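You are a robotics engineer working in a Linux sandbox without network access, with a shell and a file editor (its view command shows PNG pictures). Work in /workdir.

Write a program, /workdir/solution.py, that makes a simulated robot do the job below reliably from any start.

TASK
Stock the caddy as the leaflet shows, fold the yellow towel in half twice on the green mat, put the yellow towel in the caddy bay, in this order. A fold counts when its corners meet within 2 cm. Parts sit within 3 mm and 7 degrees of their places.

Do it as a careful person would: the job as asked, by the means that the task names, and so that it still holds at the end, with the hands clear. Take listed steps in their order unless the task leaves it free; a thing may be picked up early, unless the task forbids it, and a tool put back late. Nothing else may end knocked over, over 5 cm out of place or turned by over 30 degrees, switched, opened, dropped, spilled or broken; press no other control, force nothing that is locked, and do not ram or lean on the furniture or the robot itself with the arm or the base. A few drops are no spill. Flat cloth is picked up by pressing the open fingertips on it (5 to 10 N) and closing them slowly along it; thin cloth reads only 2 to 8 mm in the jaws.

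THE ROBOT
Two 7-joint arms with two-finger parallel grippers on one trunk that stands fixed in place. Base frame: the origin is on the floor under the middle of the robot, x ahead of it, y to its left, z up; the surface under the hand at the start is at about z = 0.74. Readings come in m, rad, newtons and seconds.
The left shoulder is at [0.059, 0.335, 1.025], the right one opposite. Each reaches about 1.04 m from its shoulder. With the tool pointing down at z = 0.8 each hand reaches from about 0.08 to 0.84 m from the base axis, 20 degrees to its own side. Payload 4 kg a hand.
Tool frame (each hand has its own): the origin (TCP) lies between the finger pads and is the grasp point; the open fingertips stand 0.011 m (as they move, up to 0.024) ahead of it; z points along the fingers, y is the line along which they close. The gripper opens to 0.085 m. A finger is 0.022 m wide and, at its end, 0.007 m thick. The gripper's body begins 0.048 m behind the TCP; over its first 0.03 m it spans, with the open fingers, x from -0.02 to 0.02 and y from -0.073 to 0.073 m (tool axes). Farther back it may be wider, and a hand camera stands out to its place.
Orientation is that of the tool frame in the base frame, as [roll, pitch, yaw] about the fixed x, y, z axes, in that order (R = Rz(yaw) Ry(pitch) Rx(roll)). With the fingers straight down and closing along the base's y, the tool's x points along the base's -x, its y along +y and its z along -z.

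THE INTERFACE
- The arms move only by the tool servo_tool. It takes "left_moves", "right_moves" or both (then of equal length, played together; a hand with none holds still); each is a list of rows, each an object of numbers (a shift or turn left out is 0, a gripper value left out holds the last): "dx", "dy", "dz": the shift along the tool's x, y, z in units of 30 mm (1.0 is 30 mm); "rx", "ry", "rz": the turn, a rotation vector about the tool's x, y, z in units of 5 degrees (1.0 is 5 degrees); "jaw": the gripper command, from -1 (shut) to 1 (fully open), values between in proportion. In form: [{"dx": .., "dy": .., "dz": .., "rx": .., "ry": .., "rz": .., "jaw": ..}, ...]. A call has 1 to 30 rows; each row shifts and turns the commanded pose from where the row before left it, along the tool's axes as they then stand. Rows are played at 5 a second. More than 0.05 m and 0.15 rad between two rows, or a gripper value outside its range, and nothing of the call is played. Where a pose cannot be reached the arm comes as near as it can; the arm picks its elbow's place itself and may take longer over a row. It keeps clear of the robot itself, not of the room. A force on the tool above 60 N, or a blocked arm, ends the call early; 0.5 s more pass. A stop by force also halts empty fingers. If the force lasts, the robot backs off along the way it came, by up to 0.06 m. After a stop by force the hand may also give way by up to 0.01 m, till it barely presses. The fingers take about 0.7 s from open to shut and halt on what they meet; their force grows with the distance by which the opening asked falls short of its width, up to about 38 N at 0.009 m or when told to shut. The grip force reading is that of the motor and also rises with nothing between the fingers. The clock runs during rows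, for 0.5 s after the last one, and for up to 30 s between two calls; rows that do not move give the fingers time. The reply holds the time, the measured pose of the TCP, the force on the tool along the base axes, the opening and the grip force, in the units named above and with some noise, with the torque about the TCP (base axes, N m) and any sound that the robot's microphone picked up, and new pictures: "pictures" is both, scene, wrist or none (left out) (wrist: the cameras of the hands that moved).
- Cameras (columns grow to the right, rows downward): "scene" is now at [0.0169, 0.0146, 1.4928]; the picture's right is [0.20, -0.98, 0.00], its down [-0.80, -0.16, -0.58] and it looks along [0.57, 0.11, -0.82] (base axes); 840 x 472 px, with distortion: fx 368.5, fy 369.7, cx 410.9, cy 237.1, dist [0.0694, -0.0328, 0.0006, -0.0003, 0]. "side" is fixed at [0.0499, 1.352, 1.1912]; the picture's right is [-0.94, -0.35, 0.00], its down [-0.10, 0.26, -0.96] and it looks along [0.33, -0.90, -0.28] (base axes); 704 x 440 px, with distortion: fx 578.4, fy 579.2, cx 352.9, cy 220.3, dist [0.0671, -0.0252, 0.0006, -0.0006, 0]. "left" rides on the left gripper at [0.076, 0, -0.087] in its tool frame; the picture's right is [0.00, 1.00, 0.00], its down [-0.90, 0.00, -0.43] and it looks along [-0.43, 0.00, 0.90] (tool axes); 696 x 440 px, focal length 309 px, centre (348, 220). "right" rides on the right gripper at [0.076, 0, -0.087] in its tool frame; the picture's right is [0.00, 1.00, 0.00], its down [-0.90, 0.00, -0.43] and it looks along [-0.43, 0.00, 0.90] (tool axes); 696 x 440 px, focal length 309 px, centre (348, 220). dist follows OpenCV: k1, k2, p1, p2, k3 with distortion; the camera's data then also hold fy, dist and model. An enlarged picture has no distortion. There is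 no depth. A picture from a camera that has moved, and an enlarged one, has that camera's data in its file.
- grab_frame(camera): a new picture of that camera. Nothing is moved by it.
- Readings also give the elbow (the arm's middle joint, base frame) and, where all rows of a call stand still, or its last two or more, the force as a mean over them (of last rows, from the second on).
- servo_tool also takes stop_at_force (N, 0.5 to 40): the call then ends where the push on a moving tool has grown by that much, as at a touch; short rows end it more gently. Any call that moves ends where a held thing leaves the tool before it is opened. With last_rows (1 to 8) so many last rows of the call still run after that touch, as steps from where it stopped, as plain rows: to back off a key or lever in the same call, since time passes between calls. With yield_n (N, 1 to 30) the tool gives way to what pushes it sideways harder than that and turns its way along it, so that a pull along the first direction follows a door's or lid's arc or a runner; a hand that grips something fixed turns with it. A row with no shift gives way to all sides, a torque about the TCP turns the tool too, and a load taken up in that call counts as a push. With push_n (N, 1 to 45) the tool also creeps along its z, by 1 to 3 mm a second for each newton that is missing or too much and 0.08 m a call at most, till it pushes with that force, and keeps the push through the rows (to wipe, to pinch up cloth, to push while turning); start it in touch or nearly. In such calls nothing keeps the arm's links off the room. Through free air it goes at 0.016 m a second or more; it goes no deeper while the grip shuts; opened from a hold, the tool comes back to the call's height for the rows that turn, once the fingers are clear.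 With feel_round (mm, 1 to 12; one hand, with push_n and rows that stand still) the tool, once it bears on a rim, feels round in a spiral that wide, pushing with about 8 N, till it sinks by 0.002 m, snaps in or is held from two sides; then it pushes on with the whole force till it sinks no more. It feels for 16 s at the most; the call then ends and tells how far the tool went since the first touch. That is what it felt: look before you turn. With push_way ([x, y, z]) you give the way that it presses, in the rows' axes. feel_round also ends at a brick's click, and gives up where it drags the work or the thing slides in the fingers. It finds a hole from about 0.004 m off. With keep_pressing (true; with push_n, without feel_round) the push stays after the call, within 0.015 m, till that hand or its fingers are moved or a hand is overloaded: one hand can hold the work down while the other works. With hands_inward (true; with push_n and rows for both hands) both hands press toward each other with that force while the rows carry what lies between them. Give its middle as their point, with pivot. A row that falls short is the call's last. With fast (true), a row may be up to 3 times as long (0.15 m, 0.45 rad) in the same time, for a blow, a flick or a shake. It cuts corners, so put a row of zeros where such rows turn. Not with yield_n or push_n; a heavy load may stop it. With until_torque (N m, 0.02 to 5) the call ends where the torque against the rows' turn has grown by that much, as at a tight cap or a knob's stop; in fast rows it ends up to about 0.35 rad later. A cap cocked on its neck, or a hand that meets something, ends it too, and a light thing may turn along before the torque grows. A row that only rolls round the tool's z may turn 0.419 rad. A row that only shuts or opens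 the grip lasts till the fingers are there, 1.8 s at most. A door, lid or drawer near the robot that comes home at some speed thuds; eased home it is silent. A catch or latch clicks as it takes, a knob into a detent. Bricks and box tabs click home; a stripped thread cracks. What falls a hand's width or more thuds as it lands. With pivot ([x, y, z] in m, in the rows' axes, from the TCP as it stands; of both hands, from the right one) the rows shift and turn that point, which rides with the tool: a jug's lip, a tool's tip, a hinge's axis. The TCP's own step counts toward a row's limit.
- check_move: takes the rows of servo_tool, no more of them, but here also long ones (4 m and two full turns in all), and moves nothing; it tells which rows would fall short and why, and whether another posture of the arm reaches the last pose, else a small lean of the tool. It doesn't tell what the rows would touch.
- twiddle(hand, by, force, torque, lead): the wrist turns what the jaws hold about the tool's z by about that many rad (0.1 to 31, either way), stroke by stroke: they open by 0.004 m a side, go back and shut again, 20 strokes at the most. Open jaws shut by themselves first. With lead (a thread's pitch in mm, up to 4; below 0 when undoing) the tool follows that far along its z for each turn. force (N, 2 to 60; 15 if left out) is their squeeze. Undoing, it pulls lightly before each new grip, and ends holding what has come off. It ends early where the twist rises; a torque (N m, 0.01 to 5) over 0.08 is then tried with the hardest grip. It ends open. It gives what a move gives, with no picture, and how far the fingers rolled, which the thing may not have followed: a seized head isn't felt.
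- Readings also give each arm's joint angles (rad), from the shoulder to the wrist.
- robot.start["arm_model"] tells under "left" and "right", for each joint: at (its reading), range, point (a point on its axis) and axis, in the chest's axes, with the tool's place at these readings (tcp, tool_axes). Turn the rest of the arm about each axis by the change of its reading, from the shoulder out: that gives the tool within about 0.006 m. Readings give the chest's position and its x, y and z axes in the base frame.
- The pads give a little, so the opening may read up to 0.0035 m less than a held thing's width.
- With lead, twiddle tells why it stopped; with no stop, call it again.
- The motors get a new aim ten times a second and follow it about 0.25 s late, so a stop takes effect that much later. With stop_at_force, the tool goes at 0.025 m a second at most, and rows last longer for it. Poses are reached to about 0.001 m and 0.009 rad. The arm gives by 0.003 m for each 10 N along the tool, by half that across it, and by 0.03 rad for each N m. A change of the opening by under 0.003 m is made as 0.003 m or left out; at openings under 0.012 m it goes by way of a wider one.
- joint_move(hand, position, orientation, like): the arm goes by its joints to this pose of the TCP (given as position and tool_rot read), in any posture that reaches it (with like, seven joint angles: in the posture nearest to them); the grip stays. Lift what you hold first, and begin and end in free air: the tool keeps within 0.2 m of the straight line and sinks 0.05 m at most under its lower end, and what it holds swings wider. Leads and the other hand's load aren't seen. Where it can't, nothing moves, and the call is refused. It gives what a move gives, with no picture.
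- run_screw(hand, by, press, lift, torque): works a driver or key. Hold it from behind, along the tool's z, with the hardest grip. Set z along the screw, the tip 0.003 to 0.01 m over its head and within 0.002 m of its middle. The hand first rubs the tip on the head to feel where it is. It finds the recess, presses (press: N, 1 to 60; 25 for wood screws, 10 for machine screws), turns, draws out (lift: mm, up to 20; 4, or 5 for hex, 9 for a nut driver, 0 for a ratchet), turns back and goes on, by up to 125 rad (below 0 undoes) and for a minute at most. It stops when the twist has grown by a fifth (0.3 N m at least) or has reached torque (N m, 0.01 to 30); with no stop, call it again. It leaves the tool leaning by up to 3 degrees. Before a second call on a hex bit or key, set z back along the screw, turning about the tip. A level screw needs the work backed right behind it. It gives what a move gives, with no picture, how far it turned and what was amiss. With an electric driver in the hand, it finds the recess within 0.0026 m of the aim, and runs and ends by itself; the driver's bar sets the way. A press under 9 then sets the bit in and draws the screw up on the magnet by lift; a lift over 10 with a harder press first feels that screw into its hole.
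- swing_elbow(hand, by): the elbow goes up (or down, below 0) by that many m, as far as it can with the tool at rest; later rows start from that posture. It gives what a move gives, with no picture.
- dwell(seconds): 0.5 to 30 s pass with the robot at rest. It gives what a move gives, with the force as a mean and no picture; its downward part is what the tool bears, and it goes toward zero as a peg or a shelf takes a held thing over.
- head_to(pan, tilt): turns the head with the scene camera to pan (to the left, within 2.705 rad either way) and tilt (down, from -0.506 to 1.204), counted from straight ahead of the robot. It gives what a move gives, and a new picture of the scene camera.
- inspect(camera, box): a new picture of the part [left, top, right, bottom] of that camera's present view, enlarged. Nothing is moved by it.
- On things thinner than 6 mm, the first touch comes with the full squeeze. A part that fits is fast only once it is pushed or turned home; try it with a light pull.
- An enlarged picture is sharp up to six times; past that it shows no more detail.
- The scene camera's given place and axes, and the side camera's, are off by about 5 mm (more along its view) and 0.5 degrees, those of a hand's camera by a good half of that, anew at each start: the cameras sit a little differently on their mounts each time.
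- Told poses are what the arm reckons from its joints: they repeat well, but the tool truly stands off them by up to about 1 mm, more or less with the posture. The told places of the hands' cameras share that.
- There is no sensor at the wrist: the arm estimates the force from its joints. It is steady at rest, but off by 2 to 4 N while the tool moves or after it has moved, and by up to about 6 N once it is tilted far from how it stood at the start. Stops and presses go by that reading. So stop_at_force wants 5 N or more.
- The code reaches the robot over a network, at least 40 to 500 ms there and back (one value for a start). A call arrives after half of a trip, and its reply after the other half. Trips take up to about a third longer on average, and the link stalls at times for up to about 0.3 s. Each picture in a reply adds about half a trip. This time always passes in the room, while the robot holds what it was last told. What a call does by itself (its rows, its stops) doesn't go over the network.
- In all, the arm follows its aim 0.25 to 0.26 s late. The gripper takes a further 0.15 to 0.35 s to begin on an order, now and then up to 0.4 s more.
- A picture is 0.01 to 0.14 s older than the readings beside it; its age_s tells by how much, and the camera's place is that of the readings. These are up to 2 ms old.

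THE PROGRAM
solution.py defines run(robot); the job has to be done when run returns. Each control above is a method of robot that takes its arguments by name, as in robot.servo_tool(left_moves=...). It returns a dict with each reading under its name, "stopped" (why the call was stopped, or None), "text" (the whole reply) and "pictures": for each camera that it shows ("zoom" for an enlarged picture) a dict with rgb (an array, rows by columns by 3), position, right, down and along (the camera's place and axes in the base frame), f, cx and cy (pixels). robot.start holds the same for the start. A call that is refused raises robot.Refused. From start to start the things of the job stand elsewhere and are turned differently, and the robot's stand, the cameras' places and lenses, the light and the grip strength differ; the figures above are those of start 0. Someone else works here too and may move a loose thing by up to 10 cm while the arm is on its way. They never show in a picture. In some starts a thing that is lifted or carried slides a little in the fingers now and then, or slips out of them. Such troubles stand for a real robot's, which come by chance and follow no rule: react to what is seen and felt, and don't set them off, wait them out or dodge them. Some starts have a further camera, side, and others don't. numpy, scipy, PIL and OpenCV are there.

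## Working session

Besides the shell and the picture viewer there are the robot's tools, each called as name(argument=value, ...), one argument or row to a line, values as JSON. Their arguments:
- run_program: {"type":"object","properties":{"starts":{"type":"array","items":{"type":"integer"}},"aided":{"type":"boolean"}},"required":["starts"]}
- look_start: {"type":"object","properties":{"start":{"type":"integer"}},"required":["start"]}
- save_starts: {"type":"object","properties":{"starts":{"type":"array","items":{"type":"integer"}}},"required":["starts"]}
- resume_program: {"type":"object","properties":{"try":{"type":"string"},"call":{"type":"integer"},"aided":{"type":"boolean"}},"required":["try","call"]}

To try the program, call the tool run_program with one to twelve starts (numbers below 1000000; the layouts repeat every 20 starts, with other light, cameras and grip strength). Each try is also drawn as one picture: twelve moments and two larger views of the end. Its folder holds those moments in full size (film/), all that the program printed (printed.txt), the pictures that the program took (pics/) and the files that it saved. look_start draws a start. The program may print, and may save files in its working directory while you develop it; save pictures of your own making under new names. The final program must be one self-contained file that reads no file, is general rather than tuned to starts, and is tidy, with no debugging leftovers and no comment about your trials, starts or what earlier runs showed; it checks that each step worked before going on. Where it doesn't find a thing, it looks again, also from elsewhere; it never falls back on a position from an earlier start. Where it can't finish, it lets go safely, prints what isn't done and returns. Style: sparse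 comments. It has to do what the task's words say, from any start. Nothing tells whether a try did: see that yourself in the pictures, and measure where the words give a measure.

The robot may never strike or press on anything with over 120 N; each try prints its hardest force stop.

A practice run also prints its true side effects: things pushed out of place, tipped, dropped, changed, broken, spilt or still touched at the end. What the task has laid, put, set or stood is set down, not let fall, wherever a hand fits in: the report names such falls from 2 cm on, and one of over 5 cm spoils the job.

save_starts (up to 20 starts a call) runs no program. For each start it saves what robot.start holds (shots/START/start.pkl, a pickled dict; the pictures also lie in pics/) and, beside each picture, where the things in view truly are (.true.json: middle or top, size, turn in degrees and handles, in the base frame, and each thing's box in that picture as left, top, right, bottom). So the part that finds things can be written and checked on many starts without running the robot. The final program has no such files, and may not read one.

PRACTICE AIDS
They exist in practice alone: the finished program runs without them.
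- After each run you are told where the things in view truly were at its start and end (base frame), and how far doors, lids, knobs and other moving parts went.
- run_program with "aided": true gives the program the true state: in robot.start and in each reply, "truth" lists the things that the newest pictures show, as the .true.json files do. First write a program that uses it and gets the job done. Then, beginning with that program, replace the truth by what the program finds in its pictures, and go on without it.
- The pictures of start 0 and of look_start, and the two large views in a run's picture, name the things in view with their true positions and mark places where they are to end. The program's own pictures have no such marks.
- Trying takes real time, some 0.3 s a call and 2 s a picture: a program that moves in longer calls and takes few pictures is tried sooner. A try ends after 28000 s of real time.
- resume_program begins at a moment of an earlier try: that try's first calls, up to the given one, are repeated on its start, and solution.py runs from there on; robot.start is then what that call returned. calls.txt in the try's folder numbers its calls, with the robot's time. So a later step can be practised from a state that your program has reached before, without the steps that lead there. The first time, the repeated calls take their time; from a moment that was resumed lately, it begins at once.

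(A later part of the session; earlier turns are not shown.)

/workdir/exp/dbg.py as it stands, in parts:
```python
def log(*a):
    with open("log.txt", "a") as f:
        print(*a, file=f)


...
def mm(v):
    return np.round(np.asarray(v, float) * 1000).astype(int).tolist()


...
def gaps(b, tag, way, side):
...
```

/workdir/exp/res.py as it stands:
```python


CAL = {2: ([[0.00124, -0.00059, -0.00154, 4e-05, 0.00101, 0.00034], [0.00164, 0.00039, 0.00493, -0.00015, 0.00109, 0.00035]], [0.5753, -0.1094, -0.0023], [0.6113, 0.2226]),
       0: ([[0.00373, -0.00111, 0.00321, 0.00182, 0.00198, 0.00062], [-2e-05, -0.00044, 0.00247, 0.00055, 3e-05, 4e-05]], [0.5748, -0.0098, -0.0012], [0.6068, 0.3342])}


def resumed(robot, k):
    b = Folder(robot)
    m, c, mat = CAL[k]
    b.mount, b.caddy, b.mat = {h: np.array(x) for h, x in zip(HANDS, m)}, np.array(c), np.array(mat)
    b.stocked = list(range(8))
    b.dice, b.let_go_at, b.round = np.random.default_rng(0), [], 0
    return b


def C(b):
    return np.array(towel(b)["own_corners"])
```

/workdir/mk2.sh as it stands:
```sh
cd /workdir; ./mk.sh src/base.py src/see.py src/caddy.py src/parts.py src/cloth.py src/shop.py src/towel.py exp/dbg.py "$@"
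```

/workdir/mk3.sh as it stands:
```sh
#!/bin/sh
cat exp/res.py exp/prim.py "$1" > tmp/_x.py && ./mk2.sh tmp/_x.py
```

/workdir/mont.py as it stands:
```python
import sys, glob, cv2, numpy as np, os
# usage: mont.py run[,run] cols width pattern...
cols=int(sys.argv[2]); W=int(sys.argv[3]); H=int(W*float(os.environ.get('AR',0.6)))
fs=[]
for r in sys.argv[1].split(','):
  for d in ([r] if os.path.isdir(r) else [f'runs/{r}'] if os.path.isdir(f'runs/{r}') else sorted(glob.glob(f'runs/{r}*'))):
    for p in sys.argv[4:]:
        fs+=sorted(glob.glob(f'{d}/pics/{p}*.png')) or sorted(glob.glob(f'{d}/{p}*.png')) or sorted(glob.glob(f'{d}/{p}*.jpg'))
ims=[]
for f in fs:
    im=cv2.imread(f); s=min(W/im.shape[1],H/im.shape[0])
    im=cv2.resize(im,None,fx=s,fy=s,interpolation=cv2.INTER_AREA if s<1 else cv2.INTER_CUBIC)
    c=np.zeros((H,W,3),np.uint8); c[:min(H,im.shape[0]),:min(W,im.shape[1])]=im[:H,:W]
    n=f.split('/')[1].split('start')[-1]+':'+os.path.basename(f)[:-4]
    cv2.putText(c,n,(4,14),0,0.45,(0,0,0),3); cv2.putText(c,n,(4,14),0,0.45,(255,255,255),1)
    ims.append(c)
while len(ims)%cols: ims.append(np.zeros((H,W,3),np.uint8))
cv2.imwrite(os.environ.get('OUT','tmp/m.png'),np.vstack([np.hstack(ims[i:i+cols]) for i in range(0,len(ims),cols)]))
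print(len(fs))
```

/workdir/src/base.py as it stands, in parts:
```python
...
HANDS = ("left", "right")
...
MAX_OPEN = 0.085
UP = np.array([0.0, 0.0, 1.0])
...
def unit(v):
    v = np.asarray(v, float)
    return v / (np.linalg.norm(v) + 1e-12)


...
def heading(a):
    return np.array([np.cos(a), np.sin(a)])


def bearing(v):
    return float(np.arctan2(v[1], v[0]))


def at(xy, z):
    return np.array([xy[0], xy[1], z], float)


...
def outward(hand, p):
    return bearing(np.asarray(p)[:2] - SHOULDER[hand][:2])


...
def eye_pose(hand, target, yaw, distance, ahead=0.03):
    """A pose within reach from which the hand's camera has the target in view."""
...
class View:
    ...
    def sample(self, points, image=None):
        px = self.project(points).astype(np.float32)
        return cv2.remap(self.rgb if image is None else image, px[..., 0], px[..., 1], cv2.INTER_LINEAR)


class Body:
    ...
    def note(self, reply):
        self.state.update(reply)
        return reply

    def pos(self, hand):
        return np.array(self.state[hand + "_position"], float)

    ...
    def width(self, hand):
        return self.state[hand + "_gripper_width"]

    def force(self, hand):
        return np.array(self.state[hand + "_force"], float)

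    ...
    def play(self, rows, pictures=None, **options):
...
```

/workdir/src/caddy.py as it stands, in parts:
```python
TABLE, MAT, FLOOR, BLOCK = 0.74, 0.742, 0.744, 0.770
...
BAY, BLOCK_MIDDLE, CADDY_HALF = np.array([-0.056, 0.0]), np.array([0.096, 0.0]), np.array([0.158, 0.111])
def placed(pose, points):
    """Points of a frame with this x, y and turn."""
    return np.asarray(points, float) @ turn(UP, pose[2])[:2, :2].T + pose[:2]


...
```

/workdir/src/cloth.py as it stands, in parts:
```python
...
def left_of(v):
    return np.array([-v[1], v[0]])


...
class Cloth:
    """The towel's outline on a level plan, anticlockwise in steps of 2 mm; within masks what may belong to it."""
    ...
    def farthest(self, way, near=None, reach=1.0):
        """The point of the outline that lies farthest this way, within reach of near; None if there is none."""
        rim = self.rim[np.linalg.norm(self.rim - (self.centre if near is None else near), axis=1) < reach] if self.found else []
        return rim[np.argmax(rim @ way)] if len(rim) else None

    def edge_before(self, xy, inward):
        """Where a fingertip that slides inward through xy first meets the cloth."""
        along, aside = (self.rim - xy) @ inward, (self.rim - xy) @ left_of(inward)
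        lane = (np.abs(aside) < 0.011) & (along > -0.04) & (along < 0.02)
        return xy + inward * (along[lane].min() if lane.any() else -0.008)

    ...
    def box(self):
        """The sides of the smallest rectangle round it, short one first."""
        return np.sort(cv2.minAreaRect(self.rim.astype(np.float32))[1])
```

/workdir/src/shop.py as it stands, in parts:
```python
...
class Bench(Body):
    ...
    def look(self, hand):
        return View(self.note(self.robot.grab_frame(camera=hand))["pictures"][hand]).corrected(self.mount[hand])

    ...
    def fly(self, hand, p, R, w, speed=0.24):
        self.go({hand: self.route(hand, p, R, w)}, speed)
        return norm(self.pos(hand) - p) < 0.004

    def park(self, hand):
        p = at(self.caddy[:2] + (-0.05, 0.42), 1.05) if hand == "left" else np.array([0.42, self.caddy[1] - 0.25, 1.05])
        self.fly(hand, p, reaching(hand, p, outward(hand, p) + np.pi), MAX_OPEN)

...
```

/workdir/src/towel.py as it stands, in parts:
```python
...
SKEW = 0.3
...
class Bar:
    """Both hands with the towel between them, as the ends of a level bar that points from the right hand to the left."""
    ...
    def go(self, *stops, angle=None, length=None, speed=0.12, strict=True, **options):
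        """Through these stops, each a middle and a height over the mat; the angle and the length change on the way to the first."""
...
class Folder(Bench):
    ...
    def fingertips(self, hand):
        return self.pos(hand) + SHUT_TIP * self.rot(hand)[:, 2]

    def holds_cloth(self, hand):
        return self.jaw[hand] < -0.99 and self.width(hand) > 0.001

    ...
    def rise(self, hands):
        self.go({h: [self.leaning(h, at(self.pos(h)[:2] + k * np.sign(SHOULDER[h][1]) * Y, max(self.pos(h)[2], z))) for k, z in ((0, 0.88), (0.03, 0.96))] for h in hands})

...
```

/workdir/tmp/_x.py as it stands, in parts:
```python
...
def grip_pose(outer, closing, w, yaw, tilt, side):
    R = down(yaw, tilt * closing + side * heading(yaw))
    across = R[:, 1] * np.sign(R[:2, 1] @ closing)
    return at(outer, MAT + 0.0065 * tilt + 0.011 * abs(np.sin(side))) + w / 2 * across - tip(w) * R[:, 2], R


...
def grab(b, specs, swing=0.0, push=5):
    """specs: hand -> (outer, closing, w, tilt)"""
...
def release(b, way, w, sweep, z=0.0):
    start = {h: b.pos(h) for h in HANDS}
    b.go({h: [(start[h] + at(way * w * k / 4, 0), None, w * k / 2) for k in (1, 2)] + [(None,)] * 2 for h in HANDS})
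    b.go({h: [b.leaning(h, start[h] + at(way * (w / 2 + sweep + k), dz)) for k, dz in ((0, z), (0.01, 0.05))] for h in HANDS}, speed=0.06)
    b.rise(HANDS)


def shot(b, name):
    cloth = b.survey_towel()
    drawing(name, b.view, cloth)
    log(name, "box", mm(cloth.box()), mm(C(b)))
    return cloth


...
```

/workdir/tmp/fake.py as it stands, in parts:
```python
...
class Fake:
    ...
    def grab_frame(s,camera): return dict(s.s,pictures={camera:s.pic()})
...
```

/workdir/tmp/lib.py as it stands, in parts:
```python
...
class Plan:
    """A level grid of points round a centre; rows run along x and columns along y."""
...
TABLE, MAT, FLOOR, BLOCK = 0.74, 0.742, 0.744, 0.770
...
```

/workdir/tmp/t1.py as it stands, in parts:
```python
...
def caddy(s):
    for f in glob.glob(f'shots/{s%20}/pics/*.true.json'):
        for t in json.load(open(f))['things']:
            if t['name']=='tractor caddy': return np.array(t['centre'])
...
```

View /workdir/tmp/m.png

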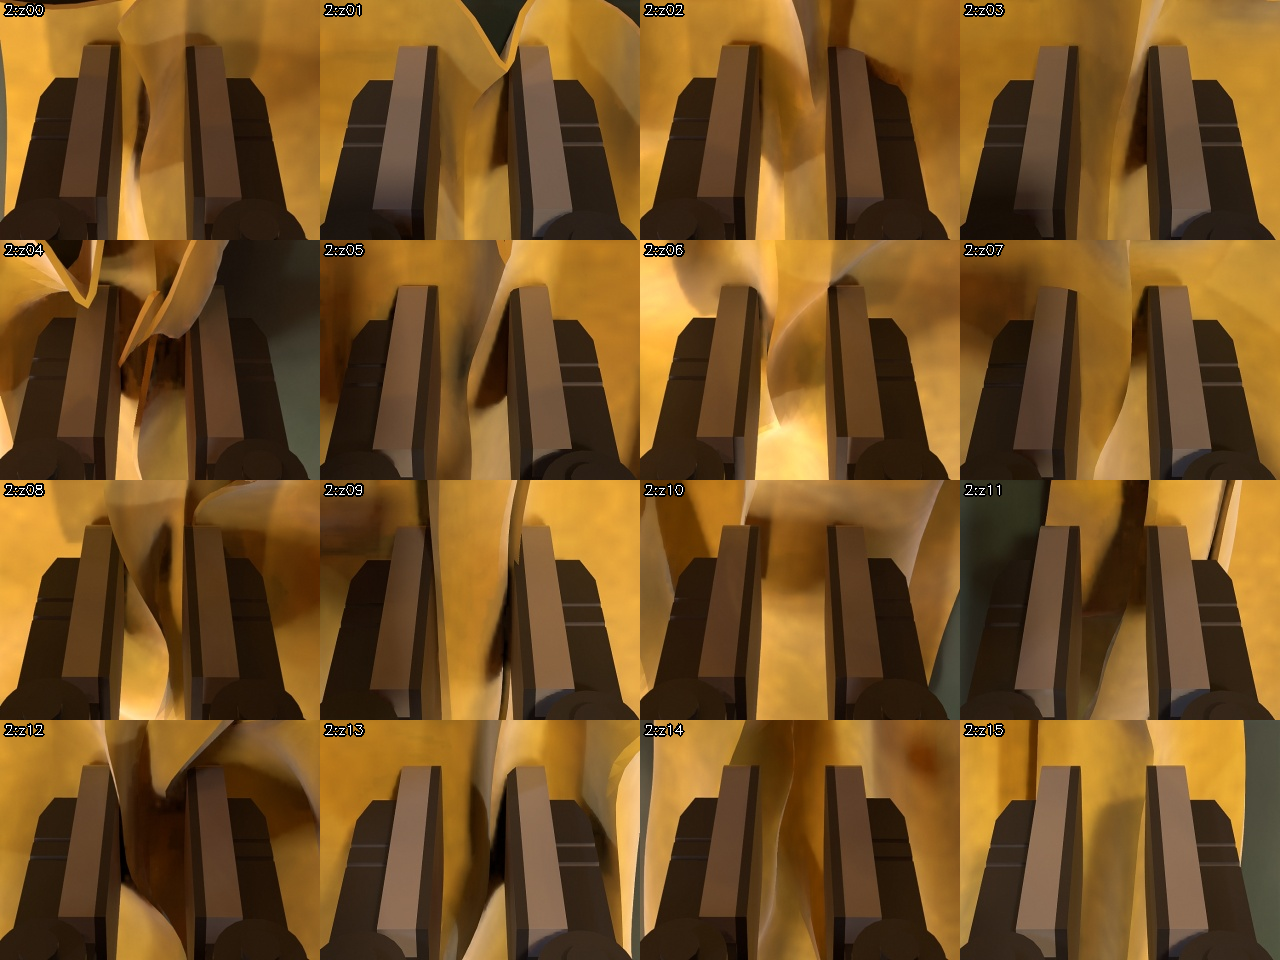

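```bash
cd /workdir && for s in 0 2 4 5 7 8 10 11; do echo "start $s: left-the-tool $(grep -c 'left the tool' runs/021_start$s/log.txt) LOST $(grep -c LOST runs/021_start$s/log.txt) :: $(grep pinched runs/021_start$s/log.txt | sed -e 's/ *pinched //' -e 's/ \[(.*//' | tr -d ' ' | tr '\n' ' ')"; done; grep -h -B3 -A1 "LOST" runs/021_start{5,8,11}/log.txt | sed -e 's/; the commanded.*//' | cut -c1-130; cat runs/021_start2/printed.txt | head -5
```

```text
start 0: left-the-tool 0 LOST 0 :: [0.0023] [0.0023,0.0] [0.0029] [0.0035,0.0023] [0.002,0.0023] [0.0032,0.0029] [0.0035,0.0017] [0.0084,0.002] [0.002,0.0061] 
start 2: left-the-tool 2 LOST 0 :: [0.0032] [0.0032,0.0029] [0.0,0.0024] [0.0016,0.0] [0.0029,0.0029] [0.0029,0.008] [0.0029,0.0045] 
start 4: left-the-tool 1 LOST 0 :: [0.0068] [0.0031,0.0027] [0.0,0.0017] [0.0007,0.0027] [0.002,0.002] [0.0017,0.0024] [0.0027,0.0] [0.0,0.0017] [0.0017,0.0027] [0.0,0.002] 
start 5: left-the-tool 0 LOST 1 :: [0.0049] [0.0029,0.0009] [0.0023,0.0035] [0.0029,0.0023] [0.0023,0.002] [0.0035,0.0029] [0.0043,0.0017] [0.0087,0.0009] [0.0012,0.0029] [0.0017,0.0017] [0.0029,0.0023] 
start 7: left-the-tool 0 LOST 1 :: [0.0023] [0.0021,0.0] [0.0028,0.0] [0.0016,0.0016] [0.0021] [0.0039,0.0023] [0.0023] [0.0037,0.0021] [0.0,0.0021] [0.0028,0.0] 
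start 8: left-the-tool 0 LOST 2 :: [0.0045] [0.0057,0.0012] [0.0024,0.0093] [0.0012,0.0021] [0.0024,0.0024] [0.0015,0.0027] [0.0021,0.0009] [0.0027,0.0021] [0.0027,0.0024] [0.0024,0.0045] 
start 10: left-the-tool 0 LOST 0 :: [0.0032] [0.0036,0.002] [0.0023,0.0] [0.0036,0.0036] [0.002,0.0007] [0.0036,0.0] [0.0023,0.0016] [0.0016,0.0007] 
start 11: left-the-tool 3 LOST 5 :: [0.0049] [0.0035,0.002] [0.0023,0.0023] [0.002,0.0012] [0.0035,0.0035] [0.0081,0.0023] [0.0023,0.0017] [0.0023,0.0029] [0.0023,0.0023] [0.0035,0.0029] [0.0029,0.0084] 
   tip left [413, 141] moved [-2, 1] true (1, [-1, 0])  side 0.00
   tip right [678, -19] moved [-6, 1] true (2, [4, -2])  side 0.00
   pinched [0.0012, 0.0029] [(1, [-5, 2, 10]), (2, [13, -9, 9])]
LOST False [0.0009, 0.0029]
=== 9 345.6 folds 0 area 0.96 box [302, 321] 0.9 [[380, 294, 757], [662, 282, 758], [669, -18, 752], [395, -22, 756]]
--
   tip right [439, 129] moved [2, -1] true (2, [-1, 1])  side 0.00
   pinched [0.0012, 0.0021] [(1, [0, 15, 9]), (2, [3, -4, -11])]
      > 157.2 stopped in row 1 (left hand): the force on the tool changed by as much as was asked
LOST False [0.0012, 0.0009]
LOST False [0.0012, 0.0009]
=== 4 184.6 folds 0 area 0.41 box [198, 315] 0.39 [[453, 403, 780], [721, 447, 751], [442, 442, 769], [441, 405, 743]]
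--
   tip right [382, 76] moved [-1, 3] true (0, [4, -1])  side 0.00
   pinched [0.002, 0.0012] [(3, [3, 1, 6]), (0, [0, -4, -11])]
      > 150.9 stopped in row 4 (right hand): the held thing left the tool
LOST False [0.002, 0.0]
LOST False [0.002, 0.0]
=== 4 174.8 folds 0 area 0.43 box [189, 311] 0.4 [[382, 404, 750], [416, 313, 746], [380, 382, 758], [659, 380, 756]]
--
   tip right [356, 95] moved [4, 3] true (3, [-1, -2])  side 0.00
   pinched [0.0023, 0.0029] [(2, [0, 10, 0]), (3, [0, -7, 0])]
      > 300.5 stopped in row 2 (right hand): the held thing left the tool
LOST False [0.0023, 0.0]
LOST False [0.0023, 0.0]
=== 8 324.0 folds 0 area 0.41 box [163, 358] 0.4 [[369, 405, 744], [401, 483, 741], [662, 392, 769], [421, 374, 766]]
--
   tip right [529, 174] moved [1, 5] true (1, [2, -4])  side 0.00
   pinched [0.0035, 0.0029] [(2, [-1, 0, 26]), (1, [0, 0, 2])]
      > 383.1 stopped in row 2 (right hand): the held thing left the tool
LOST False [0.0032, 0.0]
=== 10 398.4 folds 0 area 0.41 box [177, 372] 0.4 [[316, 416, 743], [417, 329, 757], [678, 385, 759], [431, 504, 741]]
```

```bash
cd /workdir && sed -i 's/self.width(hand) > 0.001$/self.width(hand) > 0.0003/' src/towel.py && grep -n "231\.\|230\." runs/021_start10/calls.txt; python3 - <<'E'
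import re
out={}
for k in range(12):
    l=open(f'/workdir/runs/021_start{k}/log.txt').readline()[4:].strip()
    out[k]=eval('('+l.replace(']] [',']], [').replace('] [','], [')+')')
s=open('/workdir/exp/res.py').read()
s=re.sub(r'CAL = \{.*?\}\n', 'CAL = '+repr(out)+'\n', s, flags=re.S, count=1)
open('/workdir/exp/res.py','w').write(s)
E
cat > exp/u5.py <<'E'


def lay(b, bar, tail, way, half, low):
    bar.go((tail, half), (tail + 0.08 * way, half - 0.06), (tail + (half + 0.01) * way, low + 0.022), (tail + (half + 0.04) * way, low), speed=0.08)


def run(robot):
    b = resumed(robot, 10)
    b.look("left")
    c = C(b)[:, :2]
    log("start", mm(C(b)), b.mat)
    specs = {}
    for h, (i, j), s in (("left", (1, 2), 1), ("right", (0, 3), -1)):
        e = unit(c[j] - c[i])
        q = (c[i] + c[j]) / 2 - s * 0.016 * left_of(e)
        specs[h] = (q - 0.022 * e, e, 0.044, 0.0)
    grab(b, specs, SKEW - np.pi / 2)
    bar = Bar(b)
    bar.go((bar.middle, 0.17), speed=0.1)
    log("hung", mm(C(b)))
    way = left_of(heading(SKEW))
    tail = b.mat + (0.0, -0.14)
    bar.go((tail, 0.17), angle=SKEW, speed=0.1)
    gaps(b, "turned", way, heading(SKEW))
    b.look("right"); b.robot.grab_frame(camera="scene")
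    lay(b, bar, tail, way, 0.15, 0.008)
    gaps(b, "laid", way, heading(SKEW))
    release(b, way, 0.016, 0.025)
    gaps(b, "released", way, heading(SKEW))
    cloth = shot(b, "it01")
    c = C(b)[:, :2]
    near, far = (c[0] + c[3]) / 2, (c[1] + c[2]) / 2
    e = unit(far - near)
    n = left_of(e)
    mid = (near + far) / 2 + 0.0 * e
    edge = cloth.edge_before(mid + 0.012 * n, n)
    back = cloth.edge_before(mid + 0.145 * n, -n)
    log("edge", mm(edge), mm(back))
    grab(b, {"right": (edge - 0.0045 * n, n, 0.045, 0.07), "left": (back - 0.02 * n - 0.022 * e, e, 0.044, 0.0)}, np.pi / 2 - bearing(n))
    bar = Bar(b)
    b.look("right"); b.look("left")
    bar.go((bar.middle, 0.18), speed=0.1)
    log("hung", mm(C(b)))
    tail = b.mat + (0.05, -0.09)
    bar.go((tail, 0.18), angle=np.pi / 2, speed=0.1)
    gaps(b, "turned", -X, Y)
    b.look("right"); b.robot.grab_frame(camera="scene")
    lay(b, bar, tail, -X, 0.145, 0.012)
    gaps(b, "laid", -X, Y)
    release(b, -X, 0.024, 0.02)
    gaps(b, "released", -X, Y)
    cloth = shot(b, "it02")
E
./mk3.sh exp/u5.py
```

```text
115:115 231.0 s servo_tool
116:116 231.1 s grab_frame
```

resume_program(
  try="021_start10",
  call=116,
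  aided=true,
)

```text
start 10: the program ran to its end; ended at 295 s after 31 calls; force stops 0; side effects: none; picture: runs/026_start10/film.png
truly, at the start (base frame, m): mix oil bottle middle [0.46, -0.238, 0.789], turned -170.0 degrees; mix oil bottle middle [0.539, -0.357, 0.789], turned 48.0 degrees; fuel stabilizer bottle middle [0.474, -0.36, 0.796], turned -10.0 degrees; grease jar middle [0.371, -0.373, 0.769], turned 135.0 degrees; plug socket middle [0.271, -0.398, 0.771], turned -79.0 degrees; long spark plug middle [0.31, -0.232, 0.787], turned 0.0 degrees; long spark plug middle [0.31, -0.28, 0.787], turned 0.0 degrees; tire gauge middle [0.31, -0.328, 0.808], turned 0.0 degrees; yellow towel middle [0.5, 0.298, 0.766], its own corners [[0.487, 0.302, 0.743], [0.51, 0.2, 0.781], [0.452, 0.229, 0.75], [0.556, 0.335, 0.743]], 20% lying open; green mat top [0.45, 0.285, 0.742], turned -90.0 degrees; caddy bay top [0.369, -0.06, 0.744], turned -90.0 degrees; tractor caddy middle [0.425, -0.06, 0.757], turned -90.0 degrees; leaflet middle [0.789, -0.165, 0.873], turned -93.0 degrees
truly, at the end (base frame, m): mix oil bottle middle [0.46, -0.238, 0.789], turned -170.0 degrees; mix oil bottle middle [0.539, -0.357, 0.789], turned 48.0 degrees; fuel stabilizer bottle middle [0.474, -0.36, 0.796], turned -10.0 degrees; grease jar middle [0.371, -0.373, 0.769], turned 135.0 degrees; plug socket middle [0.271, -0.398, 0.771], turned -79.0 degrees; long spark plug middle [0.31, -0.232, 0.787], turned 0.0 degrees; long spark plug middle [0.31, -0.28, 0.787], turned 0.0 degrees; tire gauge middle [0.31, -0.328, 0.808], turned 0.0 degrees; yellow towel middle [0.367, 0.194, 0.748], its own corners [[0.417, 0.104, 0.743], [0.435, 0.116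, 0.743], [0.445, 0.129, 0.75], [0.394, 0.102, 0.744]], 26% lying open; green mat top [0.45, 0.285, 0.742], turned -90.0 degrees; caddy bay top [0.369, -0.06, 0.744], turned -90.0 degrees; tractor caddy middle [0.425, -0.06, 0.757], turned -90.0 degrees; leaflet middle [0.789, -0.165, 0.873], turned -93.0 degrees
```

```bash
cd /workdir && d=$(ls -d runs/*_start10 | tail -1); echo $d; cat $d/log.txt; ls $d/pics | grep png | tr '\n' ' '; AR=0.65 python3 mont.py $d 4 480 it0 '1*scene' '1[5-9]*left' '1[5-9]*right'
```

```text
runs/026_start10
start [[329, 163, 743], [361, 455, 750], [661, 437, 746], [653, 148, 743]] [0.4533 0.2913]
   ways [('left', np.float64(-93.0), 0), ('right', np.float64(-93.0), 0)]
   grabbed [0.0029, 0.0023]
hung [[486, 141, 777], [494, 436, 763], [517, 444, 761], [512, 151, 768]]
   gaps turned [((1, 2), [-16, 8, 0]), ((3, 0), [1, -10, 13])]
   gaps laid [((1, 2), [-1, 6, 3]), ((0, 3), [-8, 9, 0])]
   gaps released [((1, 2), [0, 4, 5]), ((0, 3), [-6, 8, 1])]
it01 box [170, 306] [[282, 157, 743], [571, 231, 743], [575, 232, 748], [291, 154, 744]]
edge [432, 186] [389, 346]
   ways [('left', np.float64(-75.0), 0.05), ('right', np.float64(-165.0), 0)]
   grabbed [0.0032, 0.002]
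hung [[410, 172, 805], [460, 189, 848], [473, 187, 842], [405, 171, 823]]
   gaps turned max 75 [(0, [0, 0, 61]), (3, [5, 1, 78]), (2, [-65, -4, 99]), (1, [-53, 2, 107])]
   gaps laid max 61 [(0, [0, 0, 1]), (1, [-15, 9, 1]), (3, [24, -2, 2]), (2, [-32, 22, 4])]
   gaps released max 58 [(0, [0, 0, 1]), (1, [-18, 12, 1]), (3, [23, -2, 2]), (2, [-28, 25, 8])]
it02 box [168, 177] [[417, 104, 743], [435, 116, 743], [445, 129, 750], [394, 102, 744]]
145_left.png 146_left.png 155_right.png 156_scene.png 163_left.png 168_right.png 169_left.png 173_right.png 174_scene.png 180_left.png 10
```

View /workdir/tmp/m.png

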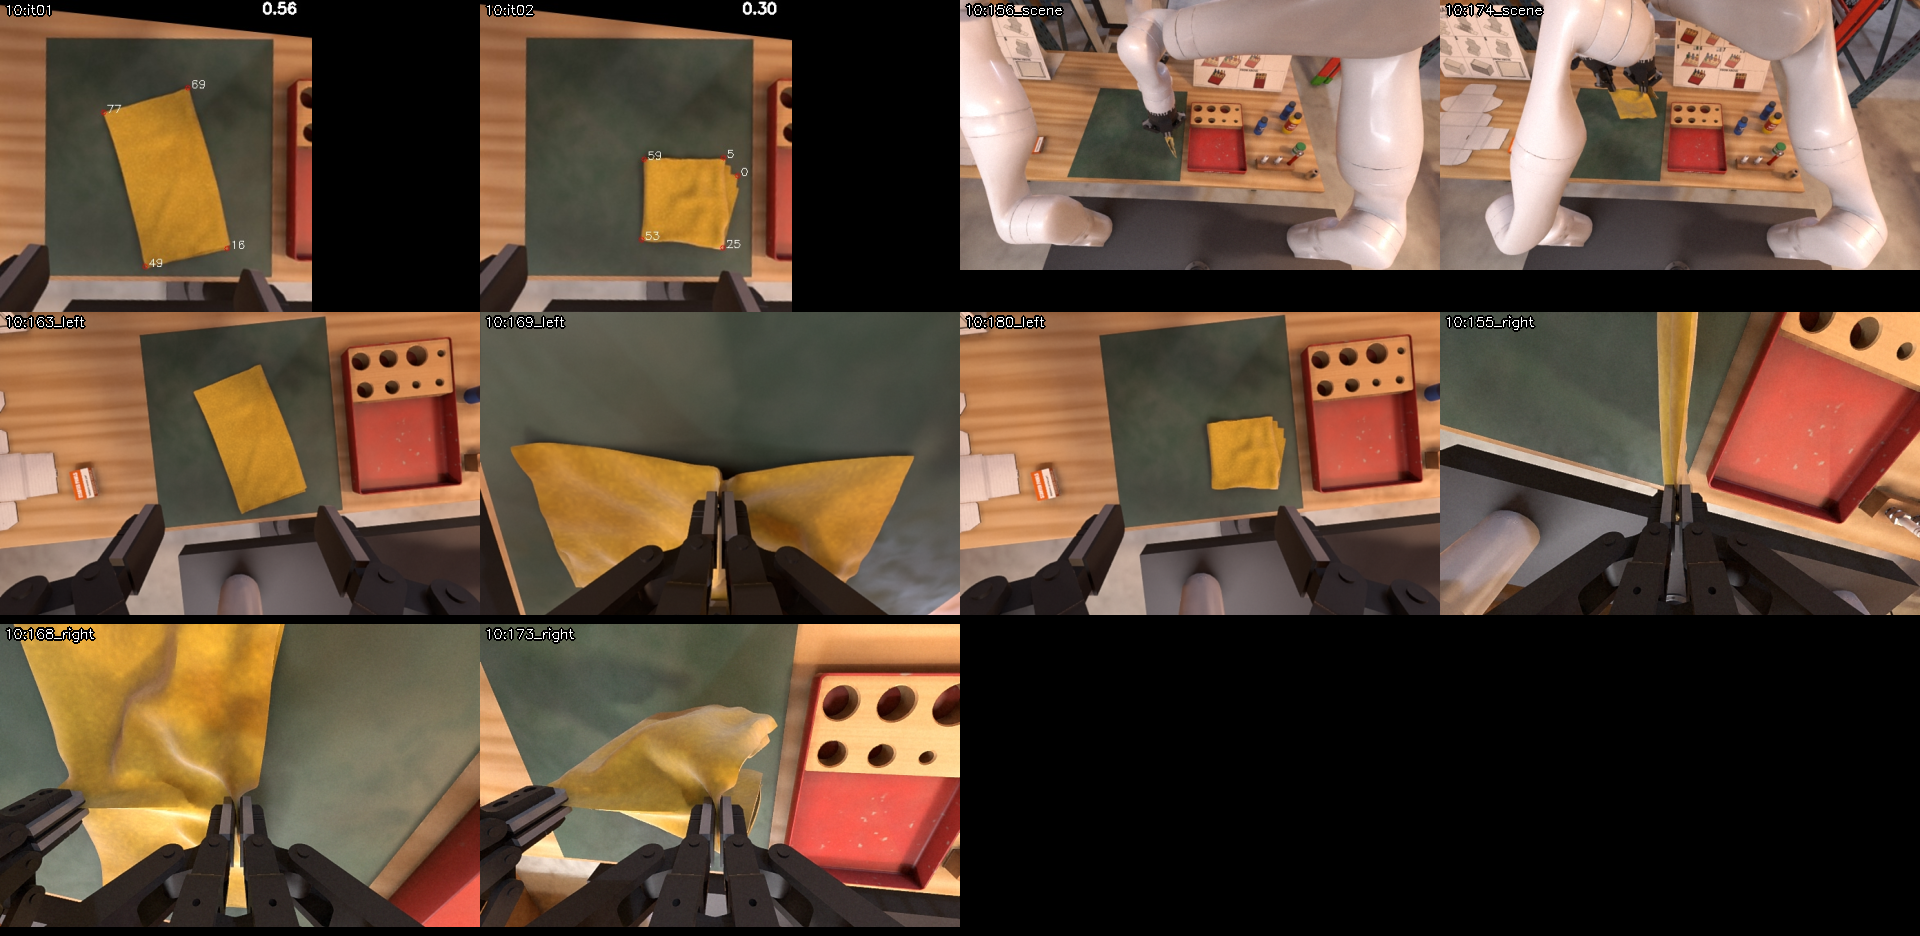

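```bash
cd /workdir && sed -n 128,134p runs/026_start10/calls.txt; cat > exp/u6.py <<'E'


def run(robot):
    b = resumed(robot, 10)
    b.look("left")
    h, w = "right", 0.044
    n = 0
    for k, (push, inset, side, f) in enumerate([(10, 0.012, 0, 0.15), (18, 0.012, 0, 0.85), (10, 0.0, 0, 0.38), (10, 0.0, 0.25, 0.62)]):
        c = C(b)[:, :2]
        near, far = c[3], c[2]
        e = unit(far - near)
        q = near + f * (far - near) + inset * left_of(e)
        p, R = grip_pose(q - w / 2 * e, e, w, bearing(e) + np.pi / 2, 0.0, side)
        b.go({h: [(at(b.pos(h), max(b.pos(h)[2], 0.86)),), (at(p, 0.86), R, w), (p + 0.03 * UP,)]}, speed=0.22)
        b.go({h: [(p + 0.007 * UP,)]}, speed=0.1)
        widths = np.linspace(w, 0.014, 7)
        b.play({h: [{"jaw": b.jaw[h]}] * 6 + [{"jaw": 2 * x / MAX_OPEN - 1} for x in widths[1:]]}, push_n=push)
        log(k, push, inset, side, "z", mm(b.fingertips(h)[2] - MAT), b.force(h)[2], b.width(h))
        r = b.note(b.robot.inspect(camera=h, box=[248, 190, 448, 340]))
        cv2.imwrite("z%02d.jpg" % n, r["pictures"]["zoom"]["rgb"][:, :, ::-1]); n += 1
        b.go({h: [(b.pos(h) + z / 1000 * UP, None, 0.0) for z in (1, 1.5, 2, 2.5, 3, 3.5, 4, 6, 12, 20, 28)]})
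        log("    ", b.width(h), b.state[h + "_grasp_force"])
        r = b.note(b.robot.inspect(camera=h, box=[248, 190, 448, 340]))
        cv2.imwrite("z%02d.jpg" % n, r["pictures"]["zoom"]["rgb"][:, :, ::-1]); n += 1
        b.go({h: [(p + 0.008 * UP, R), (None, None, 0.04), (None,), (None,), (None,), (p + 0.06 * UP,)]}, speed=0.08)
E
./mk3.sh exp/u6.py
```

```text
128 258.5 s servo_tool
129 260.2 s servo_tool
130 263.8 s servo_tool
131 263.8 s grab_frame
132 269.3 s servo_tool
133 271.1 s servo_tool
134 274.1 s servo_tool
```

resume_program(
  try="026_start10",
  call=131,
  aided=true,
)

```text
start 10: the program ran to its end; ended at 317 s after 29 calls; force stops 0; side effects: none; picture: runs/027_start10/film.png
truly, at the start (base frame, m): mix oil bottle middle [0.46, -0.238, 0.789], turned -170.0 degrees; mix oil bottle middle [0.539, -0.357, 0.789], turned 48.0 degrees; fuel stabilizer bottle middle [0.474, -0.36, 0.796], turned -10.0 degrees; grease jar middle [0.371, -0.373, 0.769], turned 135.0 degrees; plug socket middle [0.271, -0.398, 0.771], turned -79.0 degrees; long spark plug middle [0.31, -0.232, 0.787], turned 0.0 degrees; long spark plug middle [0.31, -0.28, 0.787], turned 0.0 degrees; tire gauge middle [0.31, -0.328, 0.808], turned 0.0 degrees; yellow towel middle [0.5, 0.298, 0.766], its own corners [[0.487, 0.302, 0.743], [0.51, 0.2, 0.781], [0.452, 0.229, 0.75], [0.556, 0.335, 0.743]], 20% lying open; green mat top [0.45, 0.285, 0.742], turned -90.0 degrees; caddy bay top [0.369, -0.06, 0.744], turned -90.0 degrees; tractor caddy middle [0.425, -0.06, 0.757], turned -90.0 degrees; leaflet middle [0.789, -0.165, 0.873], turned -93.0 degrees
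truly, at the end (base frame, m): mix oil bottle middle [0.46, -0.238, 0.789], turned -170.0 degrees; mix oil bottle middle [0.539, -0.357, 0.789], turned 48.0 degrees; fuel stabilizer bottle middle [0.474, -0.36, 0.796], turned -10.0 degrees; grease jar middle [0.371, -0.373, 0.769], turned 135.0 degrees; plug socket middle [0.271, -0.398, 0.771], turned -79.0 degrees; long spark plug middle [0.31, -0.232, 0.787], turned 0.0 degrees; long spark plug middle [0.31, -0.28, 0.787], turned 0.0 degrees; tire gauge middle [0.31, -0.328, 0.808], turned 0.0 degrees; yellow towel middle [0.412, 0.26, 0.745], its own corners [[0.282, 0.157, 0.744], [0.571, 0.231, 0.743], [0.555, 0.208, 0.747], [0.318, 0.145, 0.744]], 51% lying open; green mat top [0.45, 0.285, 0.742], turned -90.0 degrees; caddy bay top [0.369, -0.06, 0.744], turned -90.0 degrees; tractor caddy middle [0.425, -0.06, 0.757], turned -90.0 degrees
```

```bash
cd /workdir && d=$(ls -d runs/*_start10 | tail -1); echo $d; cat $d/log.txt; AR=0.75 python3 mont.py $d 4 400 z
```

```text
runs/027_start10
0 10 0.012 0 z 3 11.0 0.0148
     0.0029 4.3
1 18 0.012 0 z 2 17.7 0.0157
     0.0023 22.6
2 10 0.0 0 z 2 11.3 0.0144
     0.0023 23.0
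      > 310.8 stopped in row 11 (right hand): the held thing left the tool; the commanded pose is now the measured one
3 10 0.0 0.25 z 3 -0.5 0.0196
     0.0 17.2
8
```

View /workdir/tmp/m.png

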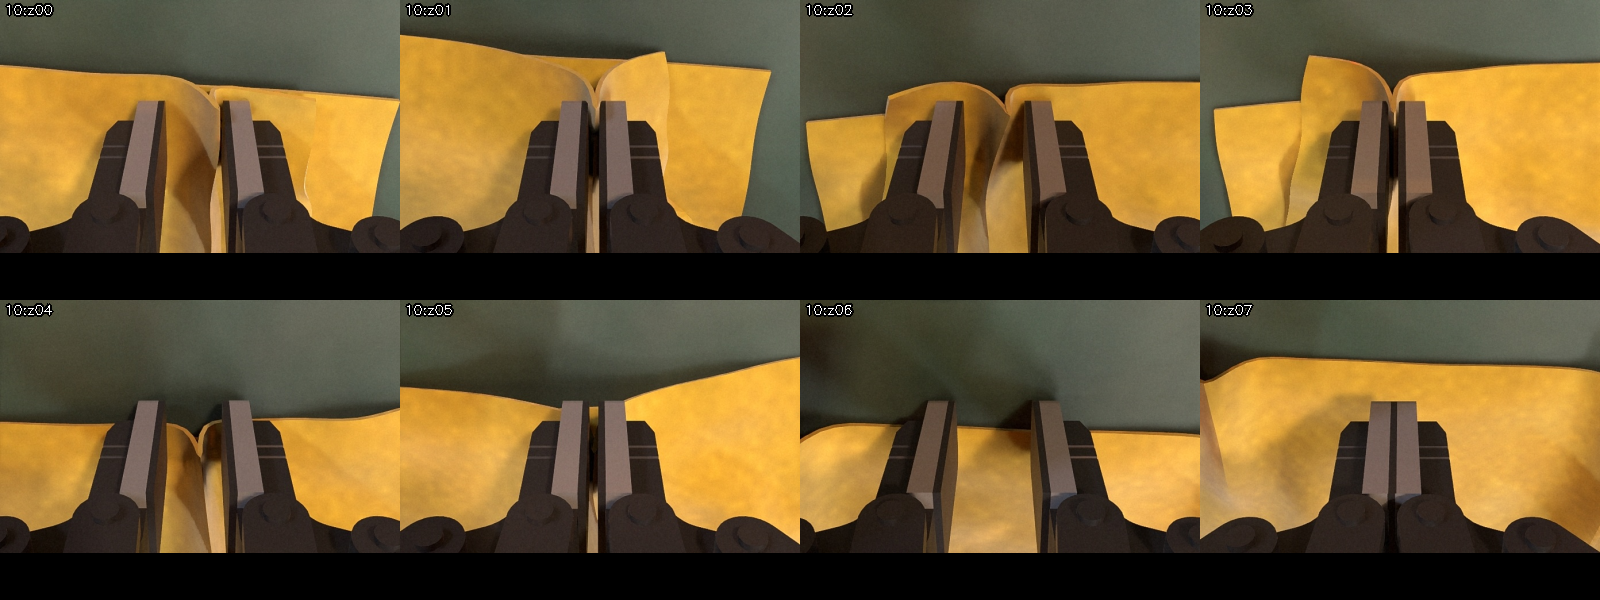

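```bash
cd /workdir && cat > exp/u7.py <<'E'


def lay(b, bar, tail, way, half, low):
    bar.go((tail, half), (tail + 0.08 * way, half - 0.06), (tail + (half + 0.01) * way, low + 0.022), (tail + (half + 0.04) * way, low), speed=0.08)


def zoom(b, h, name, box=(148, 100, 548, 400)):
    r = b.note(b.robot.inspect(camera=h, box=list(box)))
    cv2.imwrite(name + ".jpg", r["pictures"]["zoom"]["rgb"][:, :, ::-1])


def run(robot):
    b = resumed(robot, 10)
    cloth = Cloth(b.look("left"), b.mat, Plan(b.mat, 0.36, 0.0015, MAT + 0.003))
    c = C(b)[:, :2]
    near, far = (c[0] + c[3]) / 2, (c[1] + c[2]) / 2
    e = unit(far - near)
    n = left_of(e)
    mid = (near + far) / 2
    edge = cloth.edge_before(mid + 0.012 * n, n)
    back = cloth.edge_before(mid + 0.145 * n, -n)
    h, w = "right", 0.044
    p, R = grip_pose(edge + 0.018 * n - w / 2 * e, e, w, bearing(e) + np.pi / 2, 0.0, 0.0)
    p, R = grip_pose(edge + 0.018 * n - w / 2 * e, e, w, bearing(e) - np.pi / 2, 0.0, 0.0)
    b.go({h: [(at(p, 0.9), R, w), (p + 0.03 * UP,)]}, speed=0.22)
    b.go({h: [(p + 0.008 * UP,)]}, speed=0.1)
    c0 = C(b)
    b.play({h: [{"jaw": b.jaw[h]}] * 4 + [{"dx": np.sign(R[:2, 0] @ n) * 0.004 / 0.03, "jaw": b.jaw[h]}] * 5}, push_n=4)
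    b.go({h: [(b.pos(h) + 0.02 * UP,), (p + 0.05 * UP - at(0.018 * n, 0),)]}, speed=0.1)
    log("pushed back", mm(C(b) - c0))
    zoom(b, h, "z00")
    grab(b, {"right": (edge - 0.001 * n - 0.022 * e, e, 0.044, 0.0), "left": (back - 0.02 * n - 0.022 * e, e, 0.044, 0.0)}, np.pi / 2 - bearing(n))
    bar = Bar(b)
    zoom(b, "right", "z01")
    bar.go((bar.middle, 0.18), speed=0.1)
    log("hung", mm(C(b)))
    tail = b.mat + (0.05, -0.09)
    bar.go((tail, 0.18), angle=np.pi / 2, speed=0.1)
    gaps(b, "turned", -X, Y)
    zoom(b, "right", "z02")
    lay(b, bar, tail, -X, 0.145, 0.012)
    gaps(b, "laid", -X, Y)
    zoom(b, "right", "z03", (0, 0, 696, 440))
    release(b, -X, 0.024, 0.02)
    gaps(b, "released", -X, Y)
    cloth = shot(b, "it02")
E
./mk3.sh exp/u7.py
```

```text
(no output)
```

resume_program(
  try="026_start10",
  call=131,
  aided=true,
)

```text
start 10: the program ran to its end; ended at 309 s after 21 calls; force stops 0; side effects: none; picture: runs/028_start10/film.png
truly, at the start (base frame, m): mix oil bottle middle [0.46, -0.238, 0.789], turned -170.0 degrees; mix oil bottle middle [0.539, -0.357, 0.789], turned 48.0 degrees; fuel stabilizer bottle middle [0.474, -0.36, 0.796], turned -10.0 degrees; grease jar middle [0.371, -0.373, 0.769], turned 135.0 degrees; plug socket middle [0.271, -0.398, 0.771], turned -79.0 degrees; long spark plug middle [0.31, -0.232, 0.787], turned 0.0 degrees; long spark plug middle [0.31, -0.28, 0.787], turned 0.0 degrees; tire gauge middle [0.31, -0.328, 0.808], turned 0.0 degrees; yellow towel middle [0.5, 0.298, 0.766], its own corners [[0.487, 0.302, 0.743], [0.51, 0.2, 0.781], [0.452, 0.229, 0.75], [0.556, 0.335, 0.743]], 20% lying open; green mat top [0.45, 0.285, 0.742], turned -90.0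 degrees; caddy bay top [0.369, -0.06, 0.744], turned -90.0 degrees; tractor caddy middle [0.425, -0.06, 0.757], turned -90.0 degrees; leaflet middle [0.789, -0.165, 0.873], turned -93.0 degrees
truly, at the end (base frame, m): mix oil bottle middle [0.46, -0.238, 0.789], turned -170.0 degrees; mix oil bottle middle [0.539, -0.357, 0.789], turned 48.0 degrees; fuel stabilizer bottle middle [0.474, -0.36, 0.796], turned -10.0 degrees; grease jar middle [0.371, -0.373, 0.769], turned 135.0 degrees; plug socket middle [0.271, -0.398, 0.771], turned -79.0 degrees; long spark plug middle [0.31, -0.232, 0.787], turned 0.0 degrees; long spark plug middle [0.31, -0.28, 0.787], turned 0.0 degrees; tire gauge middle [0.31, -0.328, 0.808], turned 0.0 degrees; yellow towel middle [0.375, 0.212, 0.747], its own corners [[0.446, 0.133, 0.743], [0.447, 0.135, 0.745], [0.441, 0.139, 0.754], [0.434, 0.131, 0.743]], 26% lying open; green mat top [0.45, 0.285, 0.742], turned -90.0 degrees; caddy bay top [0.369, -0.06, 0.744], turned -90.0 degrees; tractor caddy middle [0.425, -0.06, 0.757], turned -90.0 degrees; leaflet middle [0.789, -0.165, 0.873], turned -93.0 degrees
```

```bash
cd /workdir && d=$(ls -d runs/*_start10 | tail -1); echo $d; cat $d/log.txt; AR=0.75 python3 mont.py $d 5 380 z it
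```

```text
runs/028_start10
pushed back [[0, 0, 1], [0, 0, 0], [-6, 1, 0], [6, 3, 0]]
   ways [('left', np.float64(-75.0), 0), ('right', np.float64(-75.0), -0.05)]
   grabbed [0.002, 0.002]
hung [[421, 183, 789], [424, 193, 789], [435, 200, 792], [422, 186, 802]]
   gaps turned max 26 [(0, [0, 0, 45]), (1, [-6, 9, 46]), (2, [-22, 12, 50]), (3, [-1, 3, 60])]
   gaps laid max 20 [(0, [0, 0, 1]), (3, [13, -2, 1]), (1, [-2, 1, 2]), (2, [-3, 6, 11])]
   gaps released max 15 [(0, [0, 0, 1]), (3, [12, -2, 1]), (1, [-1, 2, 3]), (2, [5, 6, 12])]
it02 box [161, 168] [[446, 133, 743], [447, 135, 745], [441, 139, 754], [434, 131, 743]]
5
```

View /workdir/tmp/m.png

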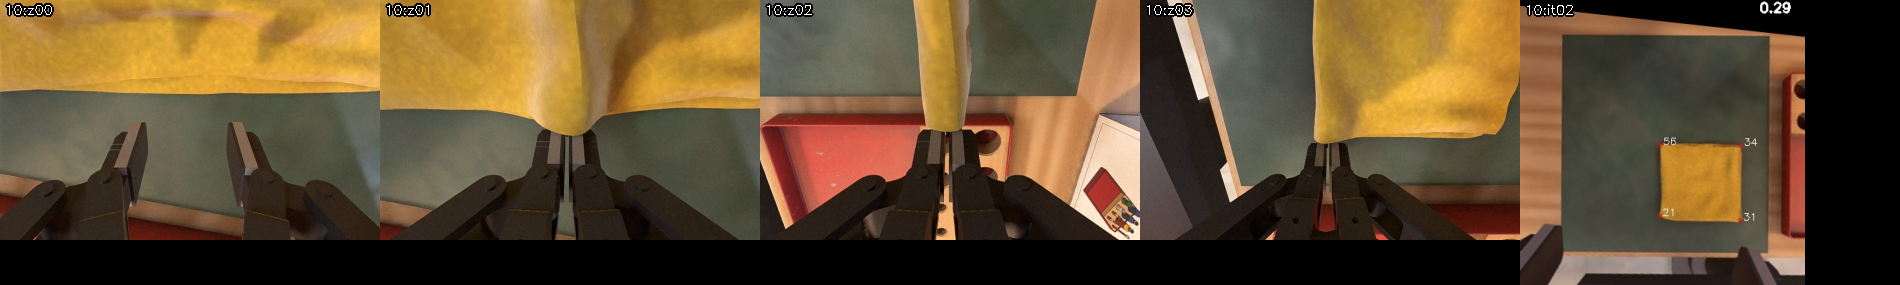

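```bash
cd /workdir && tail -2 runs/028_start10/calls.txt; sed -n 1,16p src/caddy.py; cat > exp/u8.py <<'E'


def zoom(b, h, name, box=(148, 100, 548, 400)):
    r = b.note(b.robot.inspect(camera=h, box=list(box)))
    cv2.imwrite(name + ".jpg", r["pictures"]["zoom"]["rgb"][:, :, ::-1])


def run(robot):
    b = resumed(robot, 10)
    cloth = Cloth(b.look("left"), b.mat, Plan(b.mat, 0.36, 0.0015, MAT + 0.005))
    left, right = (cloth.farthest(heading(s * 2.36)) for s in (1, -1))
    e = unit(left - right)
    n = -left_of(e)
    span = 0.16
    log("box", mm(cloth.box()), mm(left), mm(right))
    specs = {h: (cloth.edge_before(q - s * 0.016 * e + 0.01 * n, n) - 0.005 * n, n, 0.045, 0.13) for h, q, s in (("left", left, 1), ("right", right, -1))}
    c0 = C(b)
    grab(b, specs)
    log("grabbed", mm(C(b) - c0))
    zoom(b, "right", "z00")
    bar = Bar(b)
    way, angle = -heading(b.caddy[2]), b.caddy[2] + np.pi / 2
    middle = placed(b.caddy, BAY)
    tail, edge = middle - 0.078 * way, middle + 0.072 * way
    high = 0.21
    bar.go((bar.middle + 0.03 * X, 0.08), (bar.middle + 0.1 * X, 0.16), (bar.middle + 0.1 * X, high), speed=0.1)
    bar.go((np.array([middle[0], bar.middle[1]]), high), (middle, high), (tail, high), angle=angle, speed=0.1)
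    gaps(b, "hung", way, heading(angle))
    log("tips", mm(b.fingertips("right")), mm(C(b)))
    zoom(b, "right", "z01", (0, 0, 696, 440))
    bar.go((tail, 0.15), (tail + 0.04 * way, 0.115), (edge - 0.025 * way, 0.035), (edge, 0.014), speed=0.06)
    gaps(b, "placed", way, heading(angle))
    zoom(b, "right", "z02", (0, 0, 696, 440))
    start = {h: b.pos(h) for h in HANDS}
    b.go({h: [(start[h], None, 0.02)] + [(None,)] * 3 + [(start[h] + 0.05 * UP,)] for h in HANDS}, speed=0.06)
    gaps(b, "released", way, heading(angle))
    b.rise(HANDS)
    bay = at(middle, FLOOR)
    b.park("right")
    b.fly("left", *eye_pose("left", bay, outward("left", bay) + np.pi, 0.2, 0.0), MAX_OPEN)
    cv2.imwrite("it99.jpg", b.look("left").sample(Plan(bay, 0.19, 0.001, 0.75).points)[::-1, ::-1, ::-1])
    gaps(b, "end", X, Y)
E
./mk3.sh exp/u8.py
```

```text
151 309.2 s servo_tool
152 309.2 s grab_frame


TABLE, MAT, FLOOR, BLOCK = 0.74, 0.742, 0.744, 0.770
BORE_TOP = BLOCK - 0.003
HOLES = np.array([[127.0, 82.3, 18.4], [127.0, 23.1, 18.4], [127.0, -38.0, 21.4], [127.0, -90.2, 6.9],
                  [65.7, 78.4, 16.4], [65.7, 20.3, 13.8], [65.7, -32.0, 7.3], [65.7, -82.1, 7.3]]) / 1000
BAY, BLOCK_MIDDLE, CADDY_HALF = np.array([-0.056, 0.0]), np.array([0.096, 0.0]), np.array([0.158, 0.111])


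def placed(pose, points):
    """Points of a frame with this x, y and turn."""
    return np.asarray(points, float) @ turn(UP, pose[2])[:2, :2].T + pose[:2]


def local(pose, xy):
    return (xy - pose[:2]) @ turn(UP, pose[2])[:2, :2]
```

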